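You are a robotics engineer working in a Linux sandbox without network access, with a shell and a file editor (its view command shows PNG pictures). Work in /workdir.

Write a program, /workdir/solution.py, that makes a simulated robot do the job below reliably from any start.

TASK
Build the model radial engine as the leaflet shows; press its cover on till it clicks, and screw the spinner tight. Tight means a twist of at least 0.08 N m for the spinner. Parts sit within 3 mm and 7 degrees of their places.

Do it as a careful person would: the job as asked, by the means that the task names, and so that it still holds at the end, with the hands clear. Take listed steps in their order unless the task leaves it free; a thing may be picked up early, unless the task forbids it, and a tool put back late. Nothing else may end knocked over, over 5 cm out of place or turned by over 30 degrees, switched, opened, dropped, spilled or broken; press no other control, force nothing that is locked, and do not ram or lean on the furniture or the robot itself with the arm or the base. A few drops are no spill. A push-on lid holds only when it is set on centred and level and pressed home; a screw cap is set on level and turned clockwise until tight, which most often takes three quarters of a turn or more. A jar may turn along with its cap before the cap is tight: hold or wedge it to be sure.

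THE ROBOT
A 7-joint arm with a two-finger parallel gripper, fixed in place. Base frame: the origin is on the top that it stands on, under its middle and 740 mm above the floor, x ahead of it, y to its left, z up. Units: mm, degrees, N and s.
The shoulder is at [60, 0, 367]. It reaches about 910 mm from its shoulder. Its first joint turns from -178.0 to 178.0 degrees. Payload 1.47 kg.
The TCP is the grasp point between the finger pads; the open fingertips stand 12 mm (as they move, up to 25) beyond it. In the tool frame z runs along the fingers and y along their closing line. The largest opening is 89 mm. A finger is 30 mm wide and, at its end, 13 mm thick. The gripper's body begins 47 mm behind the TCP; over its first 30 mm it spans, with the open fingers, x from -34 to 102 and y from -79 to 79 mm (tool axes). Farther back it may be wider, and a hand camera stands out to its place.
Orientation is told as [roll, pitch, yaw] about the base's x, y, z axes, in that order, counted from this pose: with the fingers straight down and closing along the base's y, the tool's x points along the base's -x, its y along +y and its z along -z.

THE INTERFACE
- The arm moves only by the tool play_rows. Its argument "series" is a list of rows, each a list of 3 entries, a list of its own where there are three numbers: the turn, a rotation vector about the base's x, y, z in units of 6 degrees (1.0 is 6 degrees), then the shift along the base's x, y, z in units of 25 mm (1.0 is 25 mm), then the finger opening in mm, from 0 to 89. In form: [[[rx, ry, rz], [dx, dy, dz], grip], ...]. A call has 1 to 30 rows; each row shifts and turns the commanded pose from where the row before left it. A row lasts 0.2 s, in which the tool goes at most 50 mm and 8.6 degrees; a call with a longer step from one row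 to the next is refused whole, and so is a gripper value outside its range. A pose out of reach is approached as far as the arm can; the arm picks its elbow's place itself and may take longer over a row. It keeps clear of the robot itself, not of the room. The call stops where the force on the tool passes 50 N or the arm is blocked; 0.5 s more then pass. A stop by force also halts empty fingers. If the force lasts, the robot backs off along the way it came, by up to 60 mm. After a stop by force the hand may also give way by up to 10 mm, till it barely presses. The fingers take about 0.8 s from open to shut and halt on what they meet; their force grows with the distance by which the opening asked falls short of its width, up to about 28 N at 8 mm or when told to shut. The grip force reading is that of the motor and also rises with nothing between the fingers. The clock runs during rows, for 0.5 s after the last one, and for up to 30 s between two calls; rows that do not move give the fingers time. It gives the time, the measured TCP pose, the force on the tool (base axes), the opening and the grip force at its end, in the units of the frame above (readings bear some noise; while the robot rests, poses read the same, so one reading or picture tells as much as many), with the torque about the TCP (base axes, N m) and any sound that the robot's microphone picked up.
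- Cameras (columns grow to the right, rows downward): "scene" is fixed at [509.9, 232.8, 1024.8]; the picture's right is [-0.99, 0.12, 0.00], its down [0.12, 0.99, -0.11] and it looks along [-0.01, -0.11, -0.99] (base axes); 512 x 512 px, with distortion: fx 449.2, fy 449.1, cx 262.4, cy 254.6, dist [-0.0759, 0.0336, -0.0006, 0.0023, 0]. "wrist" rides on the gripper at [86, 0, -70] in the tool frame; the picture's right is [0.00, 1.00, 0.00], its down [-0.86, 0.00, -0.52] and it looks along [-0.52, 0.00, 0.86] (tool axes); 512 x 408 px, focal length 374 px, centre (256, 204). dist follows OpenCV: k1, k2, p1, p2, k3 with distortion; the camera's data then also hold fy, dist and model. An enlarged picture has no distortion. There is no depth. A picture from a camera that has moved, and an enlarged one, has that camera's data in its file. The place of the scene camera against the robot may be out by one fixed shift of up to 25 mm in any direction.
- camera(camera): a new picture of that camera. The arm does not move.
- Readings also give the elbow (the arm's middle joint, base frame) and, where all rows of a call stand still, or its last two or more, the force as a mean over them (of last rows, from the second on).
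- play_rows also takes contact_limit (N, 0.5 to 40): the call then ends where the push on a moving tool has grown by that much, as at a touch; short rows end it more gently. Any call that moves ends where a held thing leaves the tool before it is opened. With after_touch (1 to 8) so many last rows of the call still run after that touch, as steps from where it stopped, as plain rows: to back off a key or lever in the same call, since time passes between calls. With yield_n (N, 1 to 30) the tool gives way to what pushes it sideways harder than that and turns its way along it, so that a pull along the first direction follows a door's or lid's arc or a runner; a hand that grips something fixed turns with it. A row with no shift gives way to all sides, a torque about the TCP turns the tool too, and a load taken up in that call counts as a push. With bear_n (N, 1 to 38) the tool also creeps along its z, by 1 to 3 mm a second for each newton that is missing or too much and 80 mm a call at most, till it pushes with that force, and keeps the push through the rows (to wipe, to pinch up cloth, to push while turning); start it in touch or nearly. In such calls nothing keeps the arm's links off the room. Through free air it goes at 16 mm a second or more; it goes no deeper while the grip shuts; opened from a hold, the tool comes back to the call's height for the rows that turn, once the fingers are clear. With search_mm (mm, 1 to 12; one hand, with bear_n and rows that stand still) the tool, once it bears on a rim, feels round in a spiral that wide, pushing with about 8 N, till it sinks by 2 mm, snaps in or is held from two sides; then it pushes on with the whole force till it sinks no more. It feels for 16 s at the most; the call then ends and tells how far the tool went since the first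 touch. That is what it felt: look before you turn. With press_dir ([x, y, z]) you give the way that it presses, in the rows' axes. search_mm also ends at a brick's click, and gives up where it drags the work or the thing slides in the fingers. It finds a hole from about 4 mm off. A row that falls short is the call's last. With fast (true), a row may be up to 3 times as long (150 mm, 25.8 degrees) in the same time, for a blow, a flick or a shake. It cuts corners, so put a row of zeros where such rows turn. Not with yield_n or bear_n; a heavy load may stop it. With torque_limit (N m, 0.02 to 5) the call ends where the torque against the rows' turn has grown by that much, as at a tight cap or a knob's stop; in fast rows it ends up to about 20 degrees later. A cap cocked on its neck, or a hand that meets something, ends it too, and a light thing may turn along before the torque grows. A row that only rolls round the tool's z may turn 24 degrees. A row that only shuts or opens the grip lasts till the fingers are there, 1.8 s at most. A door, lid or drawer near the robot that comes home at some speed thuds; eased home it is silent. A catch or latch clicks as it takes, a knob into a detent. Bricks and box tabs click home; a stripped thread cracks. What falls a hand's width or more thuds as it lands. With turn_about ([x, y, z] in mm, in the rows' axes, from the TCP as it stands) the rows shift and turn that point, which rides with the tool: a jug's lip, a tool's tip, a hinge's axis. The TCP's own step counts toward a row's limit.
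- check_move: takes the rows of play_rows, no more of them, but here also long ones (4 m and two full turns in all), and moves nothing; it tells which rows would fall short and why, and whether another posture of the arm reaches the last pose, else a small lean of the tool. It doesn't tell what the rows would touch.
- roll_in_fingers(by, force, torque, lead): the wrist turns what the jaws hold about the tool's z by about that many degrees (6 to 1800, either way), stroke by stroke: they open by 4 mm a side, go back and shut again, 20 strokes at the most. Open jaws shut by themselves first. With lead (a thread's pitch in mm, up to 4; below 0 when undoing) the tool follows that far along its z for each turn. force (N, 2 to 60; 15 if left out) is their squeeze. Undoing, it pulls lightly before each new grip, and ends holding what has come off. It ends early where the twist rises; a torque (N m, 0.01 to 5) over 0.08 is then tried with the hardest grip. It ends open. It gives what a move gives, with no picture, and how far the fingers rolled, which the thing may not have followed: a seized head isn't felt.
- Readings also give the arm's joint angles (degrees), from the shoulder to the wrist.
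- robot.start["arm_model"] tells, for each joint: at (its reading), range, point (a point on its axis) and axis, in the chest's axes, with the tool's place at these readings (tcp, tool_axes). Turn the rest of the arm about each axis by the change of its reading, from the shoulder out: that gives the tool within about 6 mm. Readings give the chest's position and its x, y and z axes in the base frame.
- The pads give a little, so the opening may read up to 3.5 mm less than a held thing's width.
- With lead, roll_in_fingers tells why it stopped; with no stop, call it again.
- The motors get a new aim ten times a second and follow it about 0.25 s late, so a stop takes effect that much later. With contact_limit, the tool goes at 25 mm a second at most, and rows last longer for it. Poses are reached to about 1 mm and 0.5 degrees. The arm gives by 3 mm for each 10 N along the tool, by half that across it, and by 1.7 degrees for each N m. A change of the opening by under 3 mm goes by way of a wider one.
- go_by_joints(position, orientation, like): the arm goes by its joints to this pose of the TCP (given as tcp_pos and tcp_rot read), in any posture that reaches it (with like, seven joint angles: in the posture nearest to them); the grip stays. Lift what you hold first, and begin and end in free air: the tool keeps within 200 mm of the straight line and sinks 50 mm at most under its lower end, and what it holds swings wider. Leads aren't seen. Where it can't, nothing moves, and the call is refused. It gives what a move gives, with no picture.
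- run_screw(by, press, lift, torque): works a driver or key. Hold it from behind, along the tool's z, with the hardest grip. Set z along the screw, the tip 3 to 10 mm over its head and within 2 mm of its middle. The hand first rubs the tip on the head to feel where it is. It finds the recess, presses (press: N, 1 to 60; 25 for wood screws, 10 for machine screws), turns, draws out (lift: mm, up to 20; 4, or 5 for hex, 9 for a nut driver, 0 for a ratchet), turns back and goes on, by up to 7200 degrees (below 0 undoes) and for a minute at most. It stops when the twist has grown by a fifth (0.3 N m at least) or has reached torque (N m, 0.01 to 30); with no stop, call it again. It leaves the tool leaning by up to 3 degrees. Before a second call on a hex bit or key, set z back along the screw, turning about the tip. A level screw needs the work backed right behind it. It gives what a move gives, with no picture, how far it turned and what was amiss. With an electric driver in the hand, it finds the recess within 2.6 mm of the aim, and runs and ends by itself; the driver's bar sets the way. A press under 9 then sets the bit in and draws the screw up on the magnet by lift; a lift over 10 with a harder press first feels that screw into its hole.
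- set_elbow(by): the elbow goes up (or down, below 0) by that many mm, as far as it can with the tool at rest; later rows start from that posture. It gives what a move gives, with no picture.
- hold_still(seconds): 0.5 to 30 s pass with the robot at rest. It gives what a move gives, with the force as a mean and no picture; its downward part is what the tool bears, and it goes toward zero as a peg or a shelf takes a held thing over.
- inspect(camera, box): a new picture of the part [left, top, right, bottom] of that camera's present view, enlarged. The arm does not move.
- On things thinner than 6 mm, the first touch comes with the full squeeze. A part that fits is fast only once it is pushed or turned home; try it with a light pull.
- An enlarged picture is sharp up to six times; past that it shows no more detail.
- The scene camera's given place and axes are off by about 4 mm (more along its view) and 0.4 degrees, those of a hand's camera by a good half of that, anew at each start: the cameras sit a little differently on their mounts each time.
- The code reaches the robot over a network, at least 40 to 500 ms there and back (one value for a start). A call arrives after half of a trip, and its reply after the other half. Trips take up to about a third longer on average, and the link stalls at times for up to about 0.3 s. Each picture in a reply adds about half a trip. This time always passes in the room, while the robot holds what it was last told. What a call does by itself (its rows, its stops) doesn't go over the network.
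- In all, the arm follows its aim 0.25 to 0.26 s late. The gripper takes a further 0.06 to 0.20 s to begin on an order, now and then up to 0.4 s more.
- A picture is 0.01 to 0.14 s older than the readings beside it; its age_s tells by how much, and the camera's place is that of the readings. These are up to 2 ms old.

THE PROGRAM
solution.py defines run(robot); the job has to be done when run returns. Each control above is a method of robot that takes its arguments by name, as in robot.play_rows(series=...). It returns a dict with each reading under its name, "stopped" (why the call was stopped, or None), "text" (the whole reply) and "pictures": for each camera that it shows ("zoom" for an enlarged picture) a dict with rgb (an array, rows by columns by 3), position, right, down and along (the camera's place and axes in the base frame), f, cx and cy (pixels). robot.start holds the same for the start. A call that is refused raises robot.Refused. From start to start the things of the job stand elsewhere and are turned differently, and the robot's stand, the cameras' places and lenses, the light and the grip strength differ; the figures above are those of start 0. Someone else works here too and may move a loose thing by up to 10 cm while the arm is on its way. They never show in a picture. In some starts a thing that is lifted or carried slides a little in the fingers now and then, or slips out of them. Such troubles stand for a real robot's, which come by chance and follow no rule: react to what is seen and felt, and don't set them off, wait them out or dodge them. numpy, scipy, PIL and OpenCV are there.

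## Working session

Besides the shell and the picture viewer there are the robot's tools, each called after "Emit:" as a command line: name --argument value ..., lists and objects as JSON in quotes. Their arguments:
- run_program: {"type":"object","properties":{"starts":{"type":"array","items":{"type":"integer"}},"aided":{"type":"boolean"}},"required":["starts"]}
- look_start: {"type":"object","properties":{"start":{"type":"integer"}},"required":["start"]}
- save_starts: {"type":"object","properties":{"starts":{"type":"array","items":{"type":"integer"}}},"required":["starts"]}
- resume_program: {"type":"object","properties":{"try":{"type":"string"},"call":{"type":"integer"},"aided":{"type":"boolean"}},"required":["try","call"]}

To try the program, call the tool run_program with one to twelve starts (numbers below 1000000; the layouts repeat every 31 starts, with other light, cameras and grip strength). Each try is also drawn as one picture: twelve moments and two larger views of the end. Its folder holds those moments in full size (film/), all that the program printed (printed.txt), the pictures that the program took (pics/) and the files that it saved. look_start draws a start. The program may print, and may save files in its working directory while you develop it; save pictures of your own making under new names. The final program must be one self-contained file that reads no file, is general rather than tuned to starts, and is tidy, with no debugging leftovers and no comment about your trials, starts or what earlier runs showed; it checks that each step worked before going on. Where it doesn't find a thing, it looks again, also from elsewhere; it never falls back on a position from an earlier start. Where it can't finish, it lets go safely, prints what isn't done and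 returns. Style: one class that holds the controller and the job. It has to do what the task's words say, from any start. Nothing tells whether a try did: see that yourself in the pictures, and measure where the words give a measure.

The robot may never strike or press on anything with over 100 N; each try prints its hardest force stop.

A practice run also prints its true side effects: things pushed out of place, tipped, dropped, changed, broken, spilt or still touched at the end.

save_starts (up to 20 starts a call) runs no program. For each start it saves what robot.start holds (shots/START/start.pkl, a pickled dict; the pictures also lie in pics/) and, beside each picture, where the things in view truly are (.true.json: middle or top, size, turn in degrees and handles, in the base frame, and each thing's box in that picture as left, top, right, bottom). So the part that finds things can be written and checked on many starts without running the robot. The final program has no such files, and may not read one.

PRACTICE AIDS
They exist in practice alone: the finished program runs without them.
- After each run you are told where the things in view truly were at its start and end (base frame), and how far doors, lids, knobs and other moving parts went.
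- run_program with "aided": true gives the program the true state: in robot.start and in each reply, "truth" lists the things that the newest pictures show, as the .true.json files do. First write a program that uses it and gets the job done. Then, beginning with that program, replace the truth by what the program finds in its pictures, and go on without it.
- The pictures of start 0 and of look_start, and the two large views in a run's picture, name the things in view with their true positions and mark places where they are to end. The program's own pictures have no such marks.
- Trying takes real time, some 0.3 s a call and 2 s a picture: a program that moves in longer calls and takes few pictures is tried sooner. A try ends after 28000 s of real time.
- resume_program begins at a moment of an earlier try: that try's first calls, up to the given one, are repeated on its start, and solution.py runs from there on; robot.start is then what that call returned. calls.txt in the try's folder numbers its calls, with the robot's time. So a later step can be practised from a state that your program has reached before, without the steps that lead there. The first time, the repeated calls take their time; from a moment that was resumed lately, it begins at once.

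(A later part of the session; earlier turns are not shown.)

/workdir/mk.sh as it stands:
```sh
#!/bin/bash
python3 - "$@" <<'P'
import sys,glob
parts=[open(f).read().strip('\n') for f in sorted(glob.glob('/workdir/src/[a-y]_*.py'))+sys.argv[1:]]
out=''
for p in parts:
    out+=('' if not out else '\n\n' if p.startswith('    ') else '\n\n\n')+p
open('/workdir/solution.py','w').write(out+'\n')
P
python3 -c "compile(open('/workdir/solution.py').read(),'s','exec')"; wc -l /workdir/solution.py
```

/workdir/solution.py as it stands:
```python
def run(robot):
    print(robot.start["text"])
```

View /tmp/t.png

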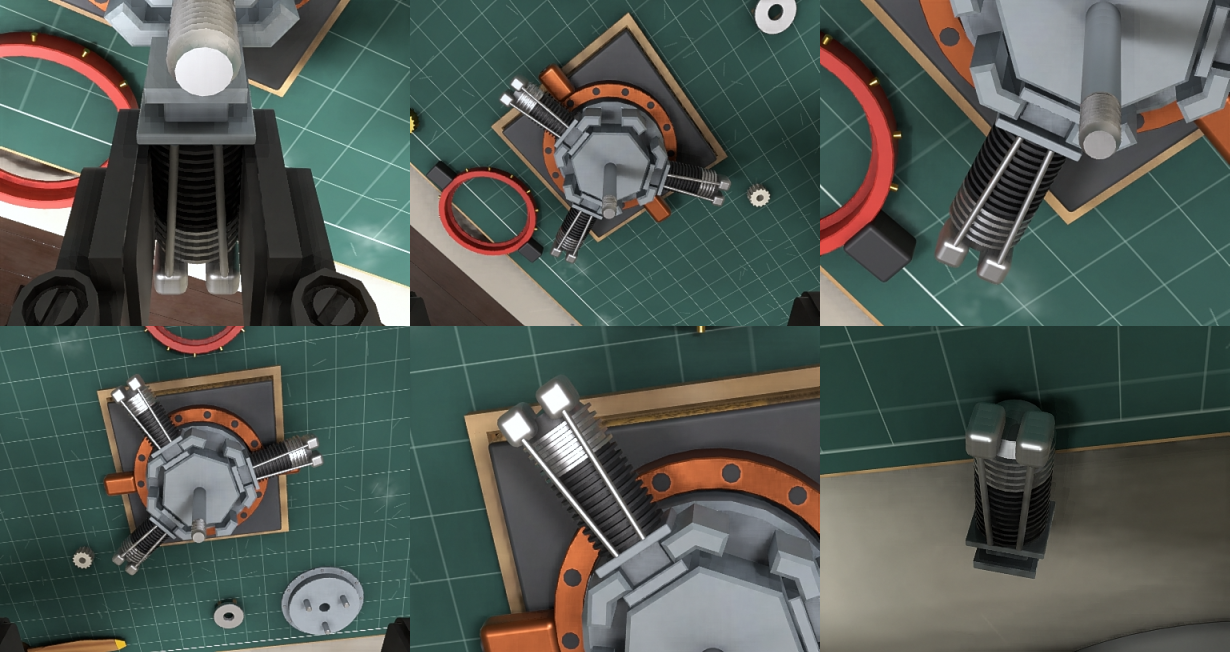

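Emit:
resume_program --try "050_start249" --call 364

```text
start 249: the program ran to its end; ended at 748 s after 0 calls; force stops 0; side effects: none; picture: runs/051_start249/film.png
truly, at the start (base frame, mm): exhaust ring middle [839.0, 26.0, 13.0], turned -47.0 degrees; finned cylinder middle [413.0, 137.0, 21.0], turned 103.0 degrees; finned cylinder middle [428.0, 277.0, 11.0], turned 173.0 degrees; finned cylinder middle [317.0, 199.0, 21.0], turned -51.0 degrees; finned cylinder middle [494.0, 237.0, 21.0], turned 64.0 degrees; finned cylinder middle [245.0, 232.0, 21.0], turned 161.0 degrees; finned cylinder middle [314.0, 117.0, 21.0], turned -167.0 degrees; finned cylinder middle [221.0, 63.0, 21.0], turned -10.0 degrees; ignition ring middle [825.0, 185.0, 15.0], turned 101.0 degrees; large gear middle [617.0, 273.0, 5.0], turned -19.0 degrees; small gear middle [491.0, -59.0, 15.0], turned 158.0 degrees; small gear middle [556.0, 206.0, 15.0], turned 157.0 degrees; small gear middle [608.0, 227.0, 15.0], turned -114.0 degrees; gear housing middle [720.0, 213.0, 22.0], turned -180.0 degrees; propeller middle [330.0, -37.0, 16.0], turned -180.0 degrees; hub plate middle [526.0, -15.0, 19.0], turned -180.0 degrees
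truly, at the end (base frame, mm): exhaust ring middle [519.0, 120.0, 32.0], turned 180.0 degrees; finned cylinder middle [477.0, 90.0, 50.0], turned -144.0 degrees; finned cylinder middle [659.0, 79.0, 21.0], turned 90.0 degrees; finned cylinder middle [498.0, 166.0, 56.0], turned 116.0 degrees; finned cylinder middle [569.0, 131.0, 56.0], turned 13.0 degrees; finned cylinder middle [470.0, 131.0, 56.0], turned 167.0 degrees; finned cylinder middle [559.0, 88.0, 56.0], turned -39.0 degrees; finned cylinder middle [527.0, 197.0, 21.0], turned -18.0 degrees; ignition ring middle [825.0, 185.0, 15.0], turned 101.0 degrees; large gear middle [617.0, 273.0, 5.0], turned -19.0 degrees; small gear middle [491.0, -59.0, 15.0], turned 158.0 degrees; small gear middle [557.0, 214.0, 15.0], turned 156.0 degrees; small gear middle [608.0, 227.0, 15.0], turned -114.0 degrees; gear housing middle [720.0, 213.0, 22.0], turned -180.0 degrees; propeller middle [330.0, -37.0, 16.0], turned -180.0 degrees; hub plate middle [526.0, -15.0, 19.0], turned 180.0 degrees
t: 748.1
tcp_pos: [525.5, 142.6, 271.6]
tcp_rot: [-1.6, 4.2, -111.8]
ft_force: [-0.4, -0.1, 0.4]
wrist_torque: [-0.01, 0.02, 0.01]
width: 88.6
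gripper_force: 0.0
joint angles: [-2.6, 6.1, 18.4, 119.9, 2.9, 53.0, -54.3]
elbow: [141.2, 13.3, 653.0]
joints allow a turn about the tool's z of: [230.0, -120.0]
chest position: [0.1, 0.1, 367.1]
chest axes: [[1.0, 0.0, 0.0], [0.0, 1.0, 0.0], [0.0, 0.0, 1.0]]
```

```bash
cd /workdir && cp final_050.py solution.py && ./mk.sh && cmp solution.py final_050.py && echo restored; grep -l "near the robot's body" runs/*/*.txt | head -20; grep -h -B3 -A6 "near the robot's body" runs/*/log.txt | cut -c1-260 | head -70; cat s17.py g17.py
```

```text
1983 /workdir/solution.py
restored
runs/027_start66/log.txt
runs/027_start66/printed.txt
runs/029_start64/log.txt
runs/046_start227/log.txt
runs/046_start227/printed.txt
runs/050_start249/printed.txt
[ 276  433.3]      fit pick_up 1 d [ 0.48  0.07 -0.1 ] [0.04 0.1  0.3 ] m 0.31
[ 276  433.3]      fit pick_up 3 d [ 0.1   0.13 -0.02] [ 0.21 -0.03  0.03] m 0.30
[ 277  435.0]      play_rows 9 {'contact_limit': 6} | stopped in row 3: the arm was blocked (a p [193.6, 201.7, 92.6] F [0.0, -0.5, 0.5] w 64.7 stops so far: 1
[ 277  435.0]      !! pick_up RuntimeError("the arm was stopped (stopped in row 3: the arm was blocked (arm near the robot's body); the commanded pose is now the measured one)")
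[ 277  435.0]    > recover
[ 278  436.6]      > survey
[ 290  445.1]      ignit 703,267 t1 m61; prope 280,113 t1 m72; housi 677,415 t17 m63; spinn 573,434 t1 m72; cover 285,208 t1 m58; cylin 184,202 t3 m33; hub p 476,135 t4 m76; small 547,204 t3 m45; small 385,171 t10 m44; large 586,197 t5 m48; small 795,345 t4 m3
[ 290  445.1]    > study cylinder
[ 296  471.1]      locate cylinder [183.49 202.49  10.49] yaw -93.2 tilt 0.4 m 0.33 off [-0.41  0.35  1.09] sunk -0.29 green 0.03
[ 296  471.1]    < study True
--
[  57  145.9]    fit go_in 1 d [ 0.55  0.09 -0.04] [ 0.09 -0.19 -0.9 ] m 0.30
[  57  145.9]    fit go_in 3 d [ 0.01  0.33 -0.38] [ 0.96 -0.68 -0.17] m 0.26
[  58  148.0]    play_rows 12 {'contact_limit': 6} | stopped in row 7: the arm was blocked (a p [196.4, 97.1, 90.8] F [0.1, -0.6, 0.3] w 27.1 stops so far: 1
[  58  148.0]    !! pick_up RuntimeError("the arm was stopped (stopped in row 7: the arm was blocked (arm near the robot's body); the commanded pose is now the measured one)") w 27.1 [196.4, 97.1, 90.8]
[  58  148.0]  > recover
[  59  149.4]    > survey
[  71  158.2]    exhau 692,-54 t0 m67; ignit 794,64 t10 m63; prope 281,-87 t1 m71; housi 759,193 t17 m61; spinn 444,239 t1 m60; cover 559,-67 t0 m61; cylin 355,128 t8 m40; cylin 379,3 t5 m34; cylin 229,-20 t4 m31; cylin 510,189 t4 m34; cylin 309,216 t19 m31; c
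[  71  158.2]  > study cylinder
[  71  158.2]    > set_posture 
[  74  194.6]      go_by_joints 0  |  p [326.0, 242.8, 339.9] F [-0.3, 0.0, 0.7] w 88.9 stops so far: 1
--
[ 642 1143.7]      fit go_in 3 d [ 0.18  0.18 -0.47] [ 0.01 -0.1   0.03] m 0.69
[ 645 1150.5]      play_rows 2 {} |  p [310.0, 47.0, 35.6] F [0.9, 0.5, -0.2] w 23.6 mean force: [0.02, -0.07, 0.42]
[ 646 1152.9]      play_rows 9 {} | stopped in row 8: the arm was blocked (a p [310.3, 45.9, 76.3] F [-0.5, 0.1, -0.9] w 23.6 stops so far: 1
[ 646 1152.9]      !! pick_up RuntimeError("the arm was stopped (stopped in row 8: the arm was blocked (arm near the robot's body); the commanded pose is now the measured one)") w 23.6 [310.3, 45.9, 76.3]
[ 646 1152.9]    > recover
[ 647 1154.6]      > put_down
[ 647 1154.6]        > stage 
[ 650 1160.5]          play_rows 2 {'contact_limit': 4} |  p [672.2, 89.1, 71.5] F [-0.7, 0.1, 0.0] w 23.6 stops so far: 1
[ 650 1160.5]          > measure_held
[ 651 1160.5]          hfit [-0.77 -0.05 -0.17] [-0.03  0.02 -0.  ] 0.66 [142, 145, 136, 69, 72, 71, 75, 74, 68]
from dev import *
kit=build_kit(); case=shape(crankcase_solids(),2.5)
def setup(r,xy,idx):
    E=shift(*xy,10)@turn(-Z*90)
    pics=[load_pic(f) for f in sorted(glob.glob(r+'/pics/???_zoom.png')) if int(f[-12:-9]) in idx]
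    pose,err=rough_mounting(case,E,apply(E,Z*56),pics); E,err,m=calibrate(case,pose,err,pics); return E,err,m
if __name__=='__main__':
    r='runs/048_start17'
    print([f[-12:-9] for f in sorted(glob.glob(r+'/pics/???_zoom.png'))][:12])
    E,err,m=setup(r,(470,70),range(9,27)); print(ps(E),err,m); pickle.dump((E,err),open('/tmp/s17.pkl','wb'))
    part=kit['cylinder']
    for a,b in ((648,651),(696,699),(799,802),(979,982),(1004,1008)):
      for hide in (0,1):
        views=[make_view(load_pic(f'{r}/pics/{k}_zoom.png'),err,np.zeros((0,3,3))) for k in (a,b)]
        if hide: views=[screened(v,[(E,MAT)]) for v in views]
        t=time.time()
        pose,match=likeliest(part,lying_fits(part,np.array([156,-20,11.]),views,E,-97,15,3),views,E)
        print(a,hide,ps(pose),round(match,2),'green',round(mat_share(part.model,pose,views[0]),2),'sunk',round(sunk(part,pose,E),2),round(time.time()-t,1))
from dev import *
kit=build_kit()
def job(E,loose,built=()):
    j=EngineBuilder.__new__(EngineBuilder); j.kit=kit; j.case=shape(crankcase_solids(),2.5)
    j.engine=j.mat=j.desk=E; j.leaflet=E@shift(200,0,-10); j.unreached=[]; j.tried=[]; j.built=list(built)
    j.loose=[Record(part=kit[n],pose=p,middle=apply(p,kit[n].middle),studied=True) for n,p in loose]
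    return j
if __name__=='__main__':
    E=shift(470,70,10)@turn(-Z*90)
    j=job(E,[('cylinder',shift(155.6,-20.7,0.3)@turn(-Z*97))]); it=j.loose[0]; part=it.part; room=j.room(it)
    print('narrow',j.narrow())
    t=time.time(); P=list(picks(part,it.pose,room)); print(len(P),time.time()-t)
    for p in P[:8]: print(p.width,round(p.cost,1),polar(p.hand).round(),can_approach(part,it.pose,p,room))
    print('pushes',pushes(part,it.pose,room,E))
    for f in (plans_for,skewed_plans,push_plans):
        t=time.time(); p=next(iter(f(part,it.pose,j.seats(part),room,E)),None); print(f.__name__,p and (p.action,polar(p.pick.hand).round()),round(time.time()-t,1))
```

```bash
cd /workdir && sed -n 420,510p solution.py; cat src/e_find.py; grep -n "open(\|pickle\|imwrite\|truth\|time\.\|print(" solution.py
```

```text
                    continue
                view = make_view(picture, error)
                miss, weight, points, gradient = edge_terms(seen, pose, view, sigma)
                rows = np.c_[gradient, np.radians(np.cross(points - pose[:3, 3], gradient)), -gradient @ view.axes.T,
                             np.radians(np.cross(points - view.eye, gradient)) @ view.axes.T]
                trust = weight / (6 * sigma) ** 2
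                lhs += rows.T @ (rows * trust[:, None])
                rhs += rows.T @ (trust * miss)
                weights.append(weight)
            step = np.zeros(12)
            step[free] = 1.3 * np.linalg.solve(lhs[np.ix_(free, free)], rhs[free])
            pose, error = nudged(pose, step[:6]), error + step[6:]
    return pose, error, float(np.concatenate(weights).mean()) if weights else 0.0


def plane_picture(view, frame, xs, ys, image=None):
    """The picture laid onto the plane z = 0 of frame (rows along ys), and where the camera saw that plane."""
    points = apply(frame, np.dstack([*np.meshgrid(xs, ys), np.zeros((len(ys), len(xs)))]))
    uv = project(view, points)
    inside = np.all((uv >= 0) & (uv <= np.array(view.rgb.shape[1::-1]) - 1), axis=2)
    return pixels(view.rgb if image is None else image, uv), inside & ((points - view.eye) @ view.axes[2] > 0)


def edge_maps(view, centre, half, cell):
    """On the level plane through centre: how near each cell is to an edge of each of twelve directions."""
    steps = np.arange(-half, half + 1) * cell
    blur = max(0.4 * cell * view.f / distance(centre, view.eye), 0.3)
    flat, inside = plane_picture(view, shift(centre), steps, steps, cv2.GaussianBlur(view.tone, (0, 0), blur))
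    gx, gy = cv2.Sobel(flat, cv2.CV_32F, 1, 0) / 8, cv2.Sobel(flat, cv2.CV_32F, 0, 1) / 8
    xx, yy, xy = np.sum(gx * gx, 2), np.sum(gy * gy, 2), np.sum(gx * gy, 2)
    energy, normal = xx + yy, 0.5 * np.arctan2(2 * xy, xx - yy)
    strength = energy / (energy + 50) * ndimage.binary_erosion(inside, iterations=2)
    maps = [strength * np.cos(normal - np.pi * (k / 12 + 0.5)) ** 12 for k in range(12)]
    return np.array([cv2.GaussianBlur(cv2.dilate(m.astype(np.float32), np.ones((3, 3))), (0, 0), 1.0) for m in maps])


def search(model, guesses, views, centre, span, cell, keep=6):
    """Slide each guessed pose over a level square of +-span; gives the poses that cover most edges."""
    size = np.linalg.norm(apply(guesses[0], model.points) - centre, axis=1).max()
    reach, half = int(span / cell), int((span + 1.4 * size + 8) / cell)
    windows = [np.lib.stride_tricks.sliding_window_view(edge_maps(v, centre, half, cell), (2 * reach + 1,) * 2, (1, 2))
               for v in views]
    found = []
    for guess in guesses:
        total, count = np.zeros((2 * reach + 1,) * 2, np.float32), 0
        for view, window in zip(views, windows):
            index = outline(model, apply(inverse(guess), view.eye))
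            points = apply(guess, model.points[index])
            ends = np.array([points, points + model.tangents[index] @ guess[:3, :3].T]) - view.eye
            ends = (view.eye + ends * (centre[2] - view.eye[2]) / ends[..., 2:] - centre)[..., :2] / cell
            way = ends[1] - ends[0]
            bins = np.rint(np.arctan2(way[:, 1], way[:, 0]) * 12 / np.pi).astype(int) % 12
            column, row = np.clip(np.rint(ends[0]).astype(int) + half - reach, 0, 2 * (half - reach)).T
            total += window[bins, row, column].sum(0)
            count += len(index)
        row, column = np.unravel_index(total.argmax(), total.shape)
        found.append((total.max() / max(count, 1), shift((column - reach) * cell, (row - reach) * cell, 0) @ guess))
    return [pose for _, pose in sorted(found, key=lambda entry: -entry[0])[:keep]]


def greenness(rgb):
    red, green, blue = np.moveaxis(rgb.astype(np.float32), -1, 0)
    return (green - red - 2 * np.maximum(blue - 1.15 * green, 0)) / (red + green + 10)


def find_mat(views):
    """The engine's frame, roughly and up to a half turn, from the green mat round it."""
    steps = np.arange(-1100, 1101, 5.0)
    votes = np.zeros((len(steps),) * 2, np.float32)
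    for view in views:
        flat, inside = plane_picture(view, shift(0, 0, MAT_TOP), steps, steps, cv2.blur(view.rgb, (3, 3)))
        votes = np.where(inside & (greenness(flat) > 0.1), 1, np.where(inside & (votes == 0), -1, votes)).astype(np.float32)
    grid = np.dstack([*np.meshgrid(*[np.arange(-400, 401, 5.0)] * 2), np.zeros((161, 161))])
    best = (-1.0, np.eye(4))
    for yaw in range(0, 360, 3):
        x, y, _ = np.moveaxis(apply(turn(-Z * yaw), grid), -1, 0)
        outside = np.maximum.reduce([MAT_X[0] - x, x - MAT_X[1], MAT_Y[0] - y, y - MAT_Y[1]])
        stencil = np.where((outside < 0) & (np.maximum(abs(x), abs(y)) > 61), 1.0, -1.0 * (outside < 40))
        score = cv2.filter2D(votes, -1, stencil.astype(np.float32), borderType=cv2.BORDER_CONSTANT) / np.abs(stencil).sum()
        row, column = np.unravel_index(score.argmax(), score.shape)
        if score.max() > best[0]:
            best = (float(score.max()), shift(steps[column], steps[row], MAT_TOP) @ turn(Z * yaw))
    return best[1]


# ---------------------------------------------------------------- the arm, the hand and the room they need

SHOULDER = np.array([60.0, 0.0, 367.0])
FINGERS_DOWN = np.diag([-1.0, 1.0, -1.0, 1.0])
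STAND_X, STAND_Y, STAND_Z, PEDESTAL = (-127.0, 157.0), (-127.0, 227.0), (53.0, 107.0), 138.0
STAND = shape([block(STAND_X, STAND_Y, STAND_Z), rod(0 * Z, STAND_Z[0] * Z, PEDESTAL - 12, 24)], 50.0)
# ---------------------------------------------------------------- finding loose parts
# Plans are pictures of the mat's plane with 1 mm cells; columns run along the mat's x, rows along its y.

PLAN_X, PLAN_Y = np.arange(-200.0, 390.0), np.arange(-450.0, 450.0)
PLAN = np.dstack([*np.meshgrid(PLAN_X, PLAN_Y), np.zeros((len(PLAN_Y), len(PLAN_X)))])


def off_mat(points):
    """How far points, given in the mat's frame, lie outside the mat (below 0: inside)."""
    x, y = points[..., 0], points[..., 1]
    return np.maximum.reduce([MAT_X[0] - x, x - MAT_X[1], MAT_Y[0] - y, y - MAT_Y[1]])


def ramp(value, low, high):
    return np.clip((value - low) / (high - low), 0, 1).astype(np.float32)


def backdrop(tone, zone):
    """The slowly changing colour that most of the zone has."""
    small, zone = tone[::4, ::4], zone[::4, ::4]
    colour = plain = np.median(small[zone], axis=0) if zone.any() else np.zeros(3, np.float32)
    for _ in range(6):
        change = small - colour
        weight = (zone & (np.abs(change.mean(2)) < 0.13) & (change.std(2) < 0.035)).astype(np.float32)
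        colour = ((cv2.GaussianBlur(small * weight[..., None], (0, 0), 4) + 1e-4 * plain)
                  / (cv2.GaussianBlur(weight, (0, 0), 4)[..., None] + 1e-4))
    return cv2.resize(colour.astype(np.float32), tone.shape[1::-1])


def make_plan(views, mat):
    """Maps of the plan: which view shows a cell best, and how much the cell stands out from mat and table."""
    rgb, odd = np.zeros(PLAN.shape, np.float32), np.zeros(PLAN.shape[:2], np.float32)
    source, margin, outside = np.zeros(odd.shape, int), np.zeros(odd.shape), off_mat(PLAN)
    for number, view in enumerate(views):
        flat, inside = plane_picture(view, mat, PLAN_X, PLAN_Y)
        tone = np.log(cv2.medianBlur(flat, 5).astype(np.float32) + 20)
        strange = np.ones(odd.shape, np.float32)
        for zone, near, limit in ((outside < -3, outside < 5, 0.5), ((outside > 3) & (outside < 45), outside > -5, 0.3)):
            change = tone - backdrop(tone, zone & inside)
            strange[near] = np.minimum(strange, ramp(np.abs(change.mean(2)) + 2.5 * change.std(2), limit / 2, limit))[near]
        depth = ndimage.distance_transform_edt(np.pad(inside, 1))[1:-1, 1:-1]
        better = depth > margin
        rgb[better], odd[better], source[better], margin[better] = flat[better], strange[better], number, depth[better]
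    light, window = np.log(rgb.mean(2) + 20), np.ones((7, 7))
    contrast = cv2.dilate(light, window) - cv2.erode(light, window)
    red, green, blue = np.moveaxis(cv2.blur(rgb, (3, 3)) + 5, -1, 0)
    solid = np.where(abs(outside) < 4, cv2.morphologyEx(odd, cv2.MORPH_OPEN, np.ones((4, 4))), odd)
    specks = cv2.morphologyEx(ramp(contrast, 0.12, 0.22), cv2.MORPH_CLOSE, window)
    specks = cv2.erode(specks, np.ones((9, 9))) * (outside > 7)
    solid[:, odd.mean(0) > 0.85] = specks[:, odd.mean(0) > 0.85] = 0
    busy = cv2.morphologyEx(solid * ramp(contrast, 0.2, 0.5), cv2.MORPH_CLOSE, np.ones((3, 3)))
    return Record(source=source, odd=np.maximum(odd, ramp(contrast, 0.08, 0.16)), cues={
        "solid": np.maximum(solid, 0.8 * specks), "busy": np.maximum(busy, 0.8 * specks),
        "warm": solid * ramp(red / blue, 1.35, 1.7), "red": solid * ramp(red / green, 1.5, 2.0),
        "blue": solid * ramp(blue / green, 1.15, 1.35), "pale": solid * ramp(np.minimum(red, blue), 60, 100)})


def find_leaflet(plan, mat):
    """The leaflet's frame: under the middle of its lower edge, with x pointing the way it leans."""
    grid = np.dstack([*np.meshgrid(np.arange(-100, 101.0), np.arange(-250, 251.0)), np.zeros((501, 201))])
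    marks = cv2.morphologyEx(plan.odd, cv2.MORPH_CLOSE, np.ones((11, 11))) * (PLAN_X > MAT_X[1] + 12)
    marks *= clearance(np.zeros((2000, 2000)), apply(mat, PLAN)[..., None, :]) > 0
    best = (-1.0, None)
    for yaw in range(-20, 21):
        x, y, _ = np.moveaxis(apply(turn(-Z * yaw), grid), -1, 0)
        stencil = np.where((x > 0) & (abs(y) < LEAFLET_HALF), 1.0, -1.0) * ((abs(x) < 20) & (abs(y) < LEAFLET_HALF + 25))
        score = cv2.filter2D(marks, -1, stencil.astype(np.float32), borderType=cv2.BORDER_CONSTANT) / (40 * LEAFLET_HALF)
        score[abs(PLAN_Y) > 130] = -1
        cell = np.unravel_index(score.argmax(), score.shape)
        if score.max() > best[0]:
            best = (score.max(), mat @ shift(PLAN[cell] + (3, 0, -MAT_TOP)) @ turn(Z * yaw))
    return best[1] if best[0] > 0.4 else None


def shadow_on_plan(points, view, mat):
    """The plan's cells (column, row) at which a view shows these points."""
    eye, points = apply(inverse(mat), view.eye), apply(inverse(mat), points)
    return (eye + (points - eye) * eye[2] / (eye[2] - points[..., 2:]))[..., :2] - PLAN[0, 0, :2]


def painted(size, triangles):
    mask = np.zeros(size, np.uint8)
    for corners in np.rint(triangles * 8).astype(np.int32):
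        cv2.fillConvexPoly(mask, corners, 1, shift=3)
    return mask


def mat_share(model, pose, view):
    """How much of the shape's place in the view shows the green mat instead."""
    inside = cv2.erode(painted(view.rgb.shape[:2], project(view, apply(pose, model.triangles))), np.ones((3, 3))) > 0
    least = max(0.55 * np.percentile(greenness(view.rgb[::8, ::8]), 85), 0.1)
    return float(np.mean(greenness(view.rgb[inside]) > least)) if inside.any() else 0.0


def overflow(model, pose, view):
    """How much of the band just outside the shape's place in the view is covered with edges."""
    outside = ndimage.distance_transform_edt(1 - painted(view.rgb.shape[:2], project(view, apply(pose, model.triangles))))
    band = abs(outside * distance(pose[:3, 3], view.eye) / view.f - 2.5) < 1.5
    steps = cv2.morphologyEx(view.tone.mean(2), cv2.MORPH_GRADIENT, np.ones((3, 3)))
    return float(ramp(steps[band], 5, 12).mean()) if band.any() else 0.0


def spots(cue, part, count):
    """The places (cell, turn in degrees) where the part's top view covers most of the cue and little lies round it."""
    half = int(part.radius) + 8
    yaws = np.arange(0, 180, 300 / part.radius) if part.period in (180, 360) else [0]
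    scores = []
    for yaw in yaws:
        inner = painted((2 * half + 1,) * 2, apply(turn(Z * yaw), part.rough.triangles)[..., :2] + half)
        outer = cv2.dilate(inner, np.ones((15, 15))) - cv2.dilate(inner, np.ones((7, 7)))
        scores.append(cv2.filter2D(cue, -1, inner / inner.sum() - 0.7 * outer / outer.sum(), borderType=cv2.BORDER_CONSTANT))
    score = np.max(scores, axis=0) - 0.15 * ramp(off_mat(PLAN), 70, 110)
    found = []
    while len(found) < count and score.max() > 0.45:
        cell = np.unravel_index(score.argmax(), score.shape)
        found.append((cell, yaws[np.argmax([s[cell] for s in scores])], float(score[cell])))
        cv2.circle(score, (int(cell[1]), int(cell[0])), int(np.clip(part.radius, 14, 24)), 0, -1)
    return found


def sunk(part, pose, mat):
    """How far the part reaches below the mat or the table (below 0: it is above them)."""
    points = apply(inverse(mat) @ pose, part.model.points)
    return float(np.max(np.minimum(-off_mat(points) * 3, 0).clip(-MAT_TOP) - points[:, 2]))


def resting_poses(part, rest, place, eye, mat, yaw=None):
    """Ways for a part that is seen at place from eye to lie on the mat, on the table or across the mat's edge."""
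    local = apply(inverse(mat), place)
    outside = off_mat(local)
    outward = unit([off_mat(local + d) - off_mat(local - d) for d in (8 * X, 8 * Y)] + [0]) @ mat[:3, :3].T
    rolled = not part.period and abs(rest[2, 2]) < 0.5
    stances = [(0, MAT_TOP + height) for height in {0, part.raised} if outside < 12] + [(0, 0)] * int(outside > -8)
    if -10 < outside < part.radius + 10 and not rolled:
        stances += [(part.tilt * share, 0) for share in (0.3, 0.55, 0.8, 1)]
    step = np.clip(200 / part.radius, 2, 15)
    yaws = np.arange(0, 360 if rolled else part.period or 1, step)
    if yaw is not None:
        yaws = yaws[abs(wrap(yaws - yaw, 180)) < 2.1 * step]
    poses = []
    for spin, (tilt, floor) in itertools.product(yaws, stances):
        pose = shift(place) @ turn(np.cross(Z, outward) * tilt) @ turn(Z * spin) @ rest @ shift(-part.middle)
        rise = floor - apply(pose, part.rough.points)[:, 2].min()
        poses.append(shift((eye - place) / (eye - place)[2] * rise) @ pose)
    return poses


def doubt_on_mat(part, pose, views, mat):
    """What speaks against a part lying in that pose."""
    return (0.01 * abs(sunk(part, pose, mat) + part.raised) + 0.4 * mat_share(part.rough, pose, views[0])
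            + sum(0.7 * overflow(part.rough, pose, view) for view in views[1:2]) + 0.1 * (pose[2, 2] < 0.5 and not part.period))


def lying_fits(part, place, views, mat, yaw=None, span=9, keep=2):
    """Likely poses, with their matches, of a part that lies near place in one of its usual ways."""
    belief = np.diag([0, 0, 1, 0.1, 0.1, 0]) if len(views) == 1 else np.diag([0, 0, 0.1, 0.01, 0.01, 0])
    fits = []
    for rest in part.rests:
        guesses = resting_poses(part, rest, place, views[0].eye, mat, yaw)
        count = keep * (1 + (rest[2, 2] > 0.5 or len(views) > 1))
        poses = search(part.rough, guesses, views, apply(guesses[0], part.middle), span, part.cell, count)
        fits += [fit(part.model, pose, views, prior=(pose, belief)) for pose in poses]
    return fits


def tumbled_fits(part, place, views, span=12):
    """Likely poses, with their matches, of a part near place that may be turned in any way."""
    step = np.clip(420 / part.radius, 7, 15)
    count = int(41253 / step ** 2)
    heights = 1 - (2 * np.arange(count) + 1) / count
    axes = [level(137.508 * k) * np.sqrt(1 - z * z) + Z * z for k, z in enumerate(heights)
            if (part.radius < 40 or abs(z) > 0.64) and (z > 0 or part.name not in REVERSIBLE)]
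    guesses = [shift(place) @ turn(swing(Z, axis)) @ turn(Z * spin) @ shift(-part.middle)
               for axis in axes for spin in np.arange(0, part.period or 1, step)]
    poses = []
    for view in views:
        ray = (view.eye - place) / (view.eye - place)[2]
        poses += [shift(ray * rise) @ pose for pose in search(part.rough, guesses, [view], place, span, part.cell, 50)
                  for rise in range(-12, 13, 3)]
    fits = []
    for pose in search(part.rough, poses, views, place, 3, part.cell, 120):
        if len(fits) < 30 and all(np.abs(apply(pose - other, 15 * np.eye(3))).max() > 3.5 for other, _ in fits):
            fits.append((pose, fit(part.model, pose, views, (2, 1.2, 0.6, 0.3, 0.15))))
    return [result for _, result in fits]


def likeliest(part, fits, views, mat):
    return max(fits, key=lambda entry: entry[1] - doubt_on_mat(part, entry[0], views, mat))


def find_parts(views, plan, mat, known, wanted, doubted):
    """Loose parts in the survey's views. known: (pose, shape) of other things; wanted: (part, count) pairs;
    doubted: places where something was taken for a part before. Small parts look alike and compete for their places."""
    free, items = np.ones(plan.odd.shape, np.float32), []

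    def explain(pose, model):
        cell = np.clip(np.rint(apply(inverse(mat), pose[:3, 3]) - PLAN[0, 0]).astype(int)[1::-1], 0, np.array(free.shape) - 1)
        triangles = shadow_on_plan(apply(pose, model.triangles), views[plan.source[tuple(cell)]], mat)
        free[cv2.dilate(painted(free.shape, triangles), np.ones((7, 7))) > 0] = 0

    def candidates(part, count):
        for cell, yaw, score in spots(plan.cues[part.cue] * free, part, count + (5 if part.radius < 15 else 2)):
            view, yaw = views[plan.source[cell]], yaw + heading(mat[:3, 0]) if part.name in ("cylinder", "propeller") else None
            pose, match = likeliest(part, lying_fits(part, apply(mat, PLAN[cell]), [view], mat, yaw), [view], mat)
            middle = apply(pose, part.middle)
            if match + score > part.match + 0.55 and mat_share(part.model, pose, view) < 0.25:
                doubt = 0.25 * (pose[2, 2] < 0.5) + 0.4 * sum(distance(middle, place) < 14 for place in doubted)
                yield Record(part=part, pose=pose, middle=middle, match=match, merit=match + score - doubt, studied=False)

    for pose, model in known:
        explain(pose, model)
    for _, group in itertools.groupby(wanted, lambda entry: entry[0].radius < 14 or entry[0].name):
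        missing, chosen = {part.name: (part, count) for part, count in group}, []
        for item in sorted((item for entry in missing.values() for item in candidates(*entry)), key=lambda item: -item.merit):
            apart = all(distance(item.middle, other.middle) > min(item.part.radius + other.part.radius - 3, 20)
                        for other in chosen)
            if apart and sum(other.part is item.part for other in chosen) < missing[item.part.name][1]:
                explain(item.pose, item.part.model)
                chosen.append(item)
        items += chosen
    return items


def changed(now, before):
    """Where a view of the engine differs from an earlier one from the same viewpoint."""
    xs, ys = ((np.arange(size) - centre) / now.f for size, centre in zip(now.rgb.shape[1::-1], now.centre))
    rays = np.dstack([*np.meshgrid(xs, ys), np.ones(now.rgb.shape[:2])]) @ now.axes
    points = now.eye + rays * (MAT_TOP + 35 - now.eye[2]) / rays[..., 2:]
    new, earlier = (np.log(cv2.GaussianBlur(view.rgb.astype(np.float32), (0, 0), 1.0) + 25) for view in (now, before))
    gaps, window = [], np.ones((3, 3))

    def beyond(image, other):
        return image - np.clip(image, cv2.erode(other, window), cv2.dilate(other, window))

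    for motion in (np.eye(4), before.engine @ inverse(now.engine)):
        old = pixels(earlier, project(before, apply(motion, points)))
        old += np.median(new - old, axis=(0, 1))
        gap = beyond(new, old) - beyond(old, new)
        gaps.append(np.abs(gap.mean(2)) + 3 * gap.std(2))
    mask = cv2.morphologyEx(np.uint8(np.minimum(*gaps) > 0.25), cv2.MORPH_OPEN, window)
    return cv2.morphologyEx(mask, cv2.MORPH_CLOSE, cv2.getStructuringElement(cv2.MORPH_ELLIPSE, (11, 11)))


def lumps(part, views, changes, heights):
    """Up to two places on or against the engine where both views show a change of about the part's size."""
    steps, side = np.arange(-100, 101, 2.5), int(part.radius * 0.8) | 1
    grid = apply(views[0].engine, np.stack(np.meshgrid(steps, steps, np.arange(1, 135, 2.5), indexing="ij"), -1))
    filled = (grid[..., 2] > height_under(heights, grid)) & (grid[..., 2] < height_under(widened(heights, 20), grid) + 30)
    for view, change in zip(views, changes):
        filled &= pixels(np.pad(change[1:-1, 1:-1], 1), project(view, grid).reshape(len(grid), -1, 2)).reshape(filled.shape) > 0
    bulk = ndimage.uniform_filter(filled.astype(np.float32), side, mode="constant") * (2.5 * side) ** 3
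    found = []
    while len(found) < 2 and bulk.max() > 0.1 * ConvexHull(part.rough.points).volume:
        place = peak = grid[np.unravel_index(bulk.argmax(), bulk.shape)]
        for _ in range(4):
            near = filled & (np.linalg.norm(grid - place, axis=-1) < part.radius * 1.2 + 3)
            place = grid[near].mean(0) if near.any() else place
        bulk[np.linalg.norm(grid - peak, axis=-1) < part.radius * 1.2 + 3] = 0
        if distance(place[:2], views[0].engine[:2, 3]) < 90 and all(distance(place, other) > part.radius for other in found):
            found.append(place)
    return found


def agreement(part, pose, views, changes, others):
    """How much of the part in that pose, as far as the others do not hide it, lies on the changes in the views."""
    points = apply(pose, part.rough.triangles.mean(1))
    points, hiding = np.vstack([points, apply(pose, part.rough.points)]), np.vstack([apply(p, m.triangles) for p, m in others])
    shown = [project(view, points[~hidden(view.eye, points, hiding, 2.0)]) for view in views]
    marks = [pixels(cv2.dilate(change, np.ones((5, 5))), uv[None]).sum() for uv, change in zip(shown, changes) if len(uv)]
    return float(sum(marks) / max(sum(map(len, shown)), len(points) * 0.8))
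1855:                    print(f"{trouble}; looking for it")
1953:                print(f"{trouble}; trying again")
1961:        print(f"Stopped: {trouble}. Not built in: {', '.join(self.due())}.")
1977:            print("The engine is built, its cover has clicked and its spinner is tight.")
```

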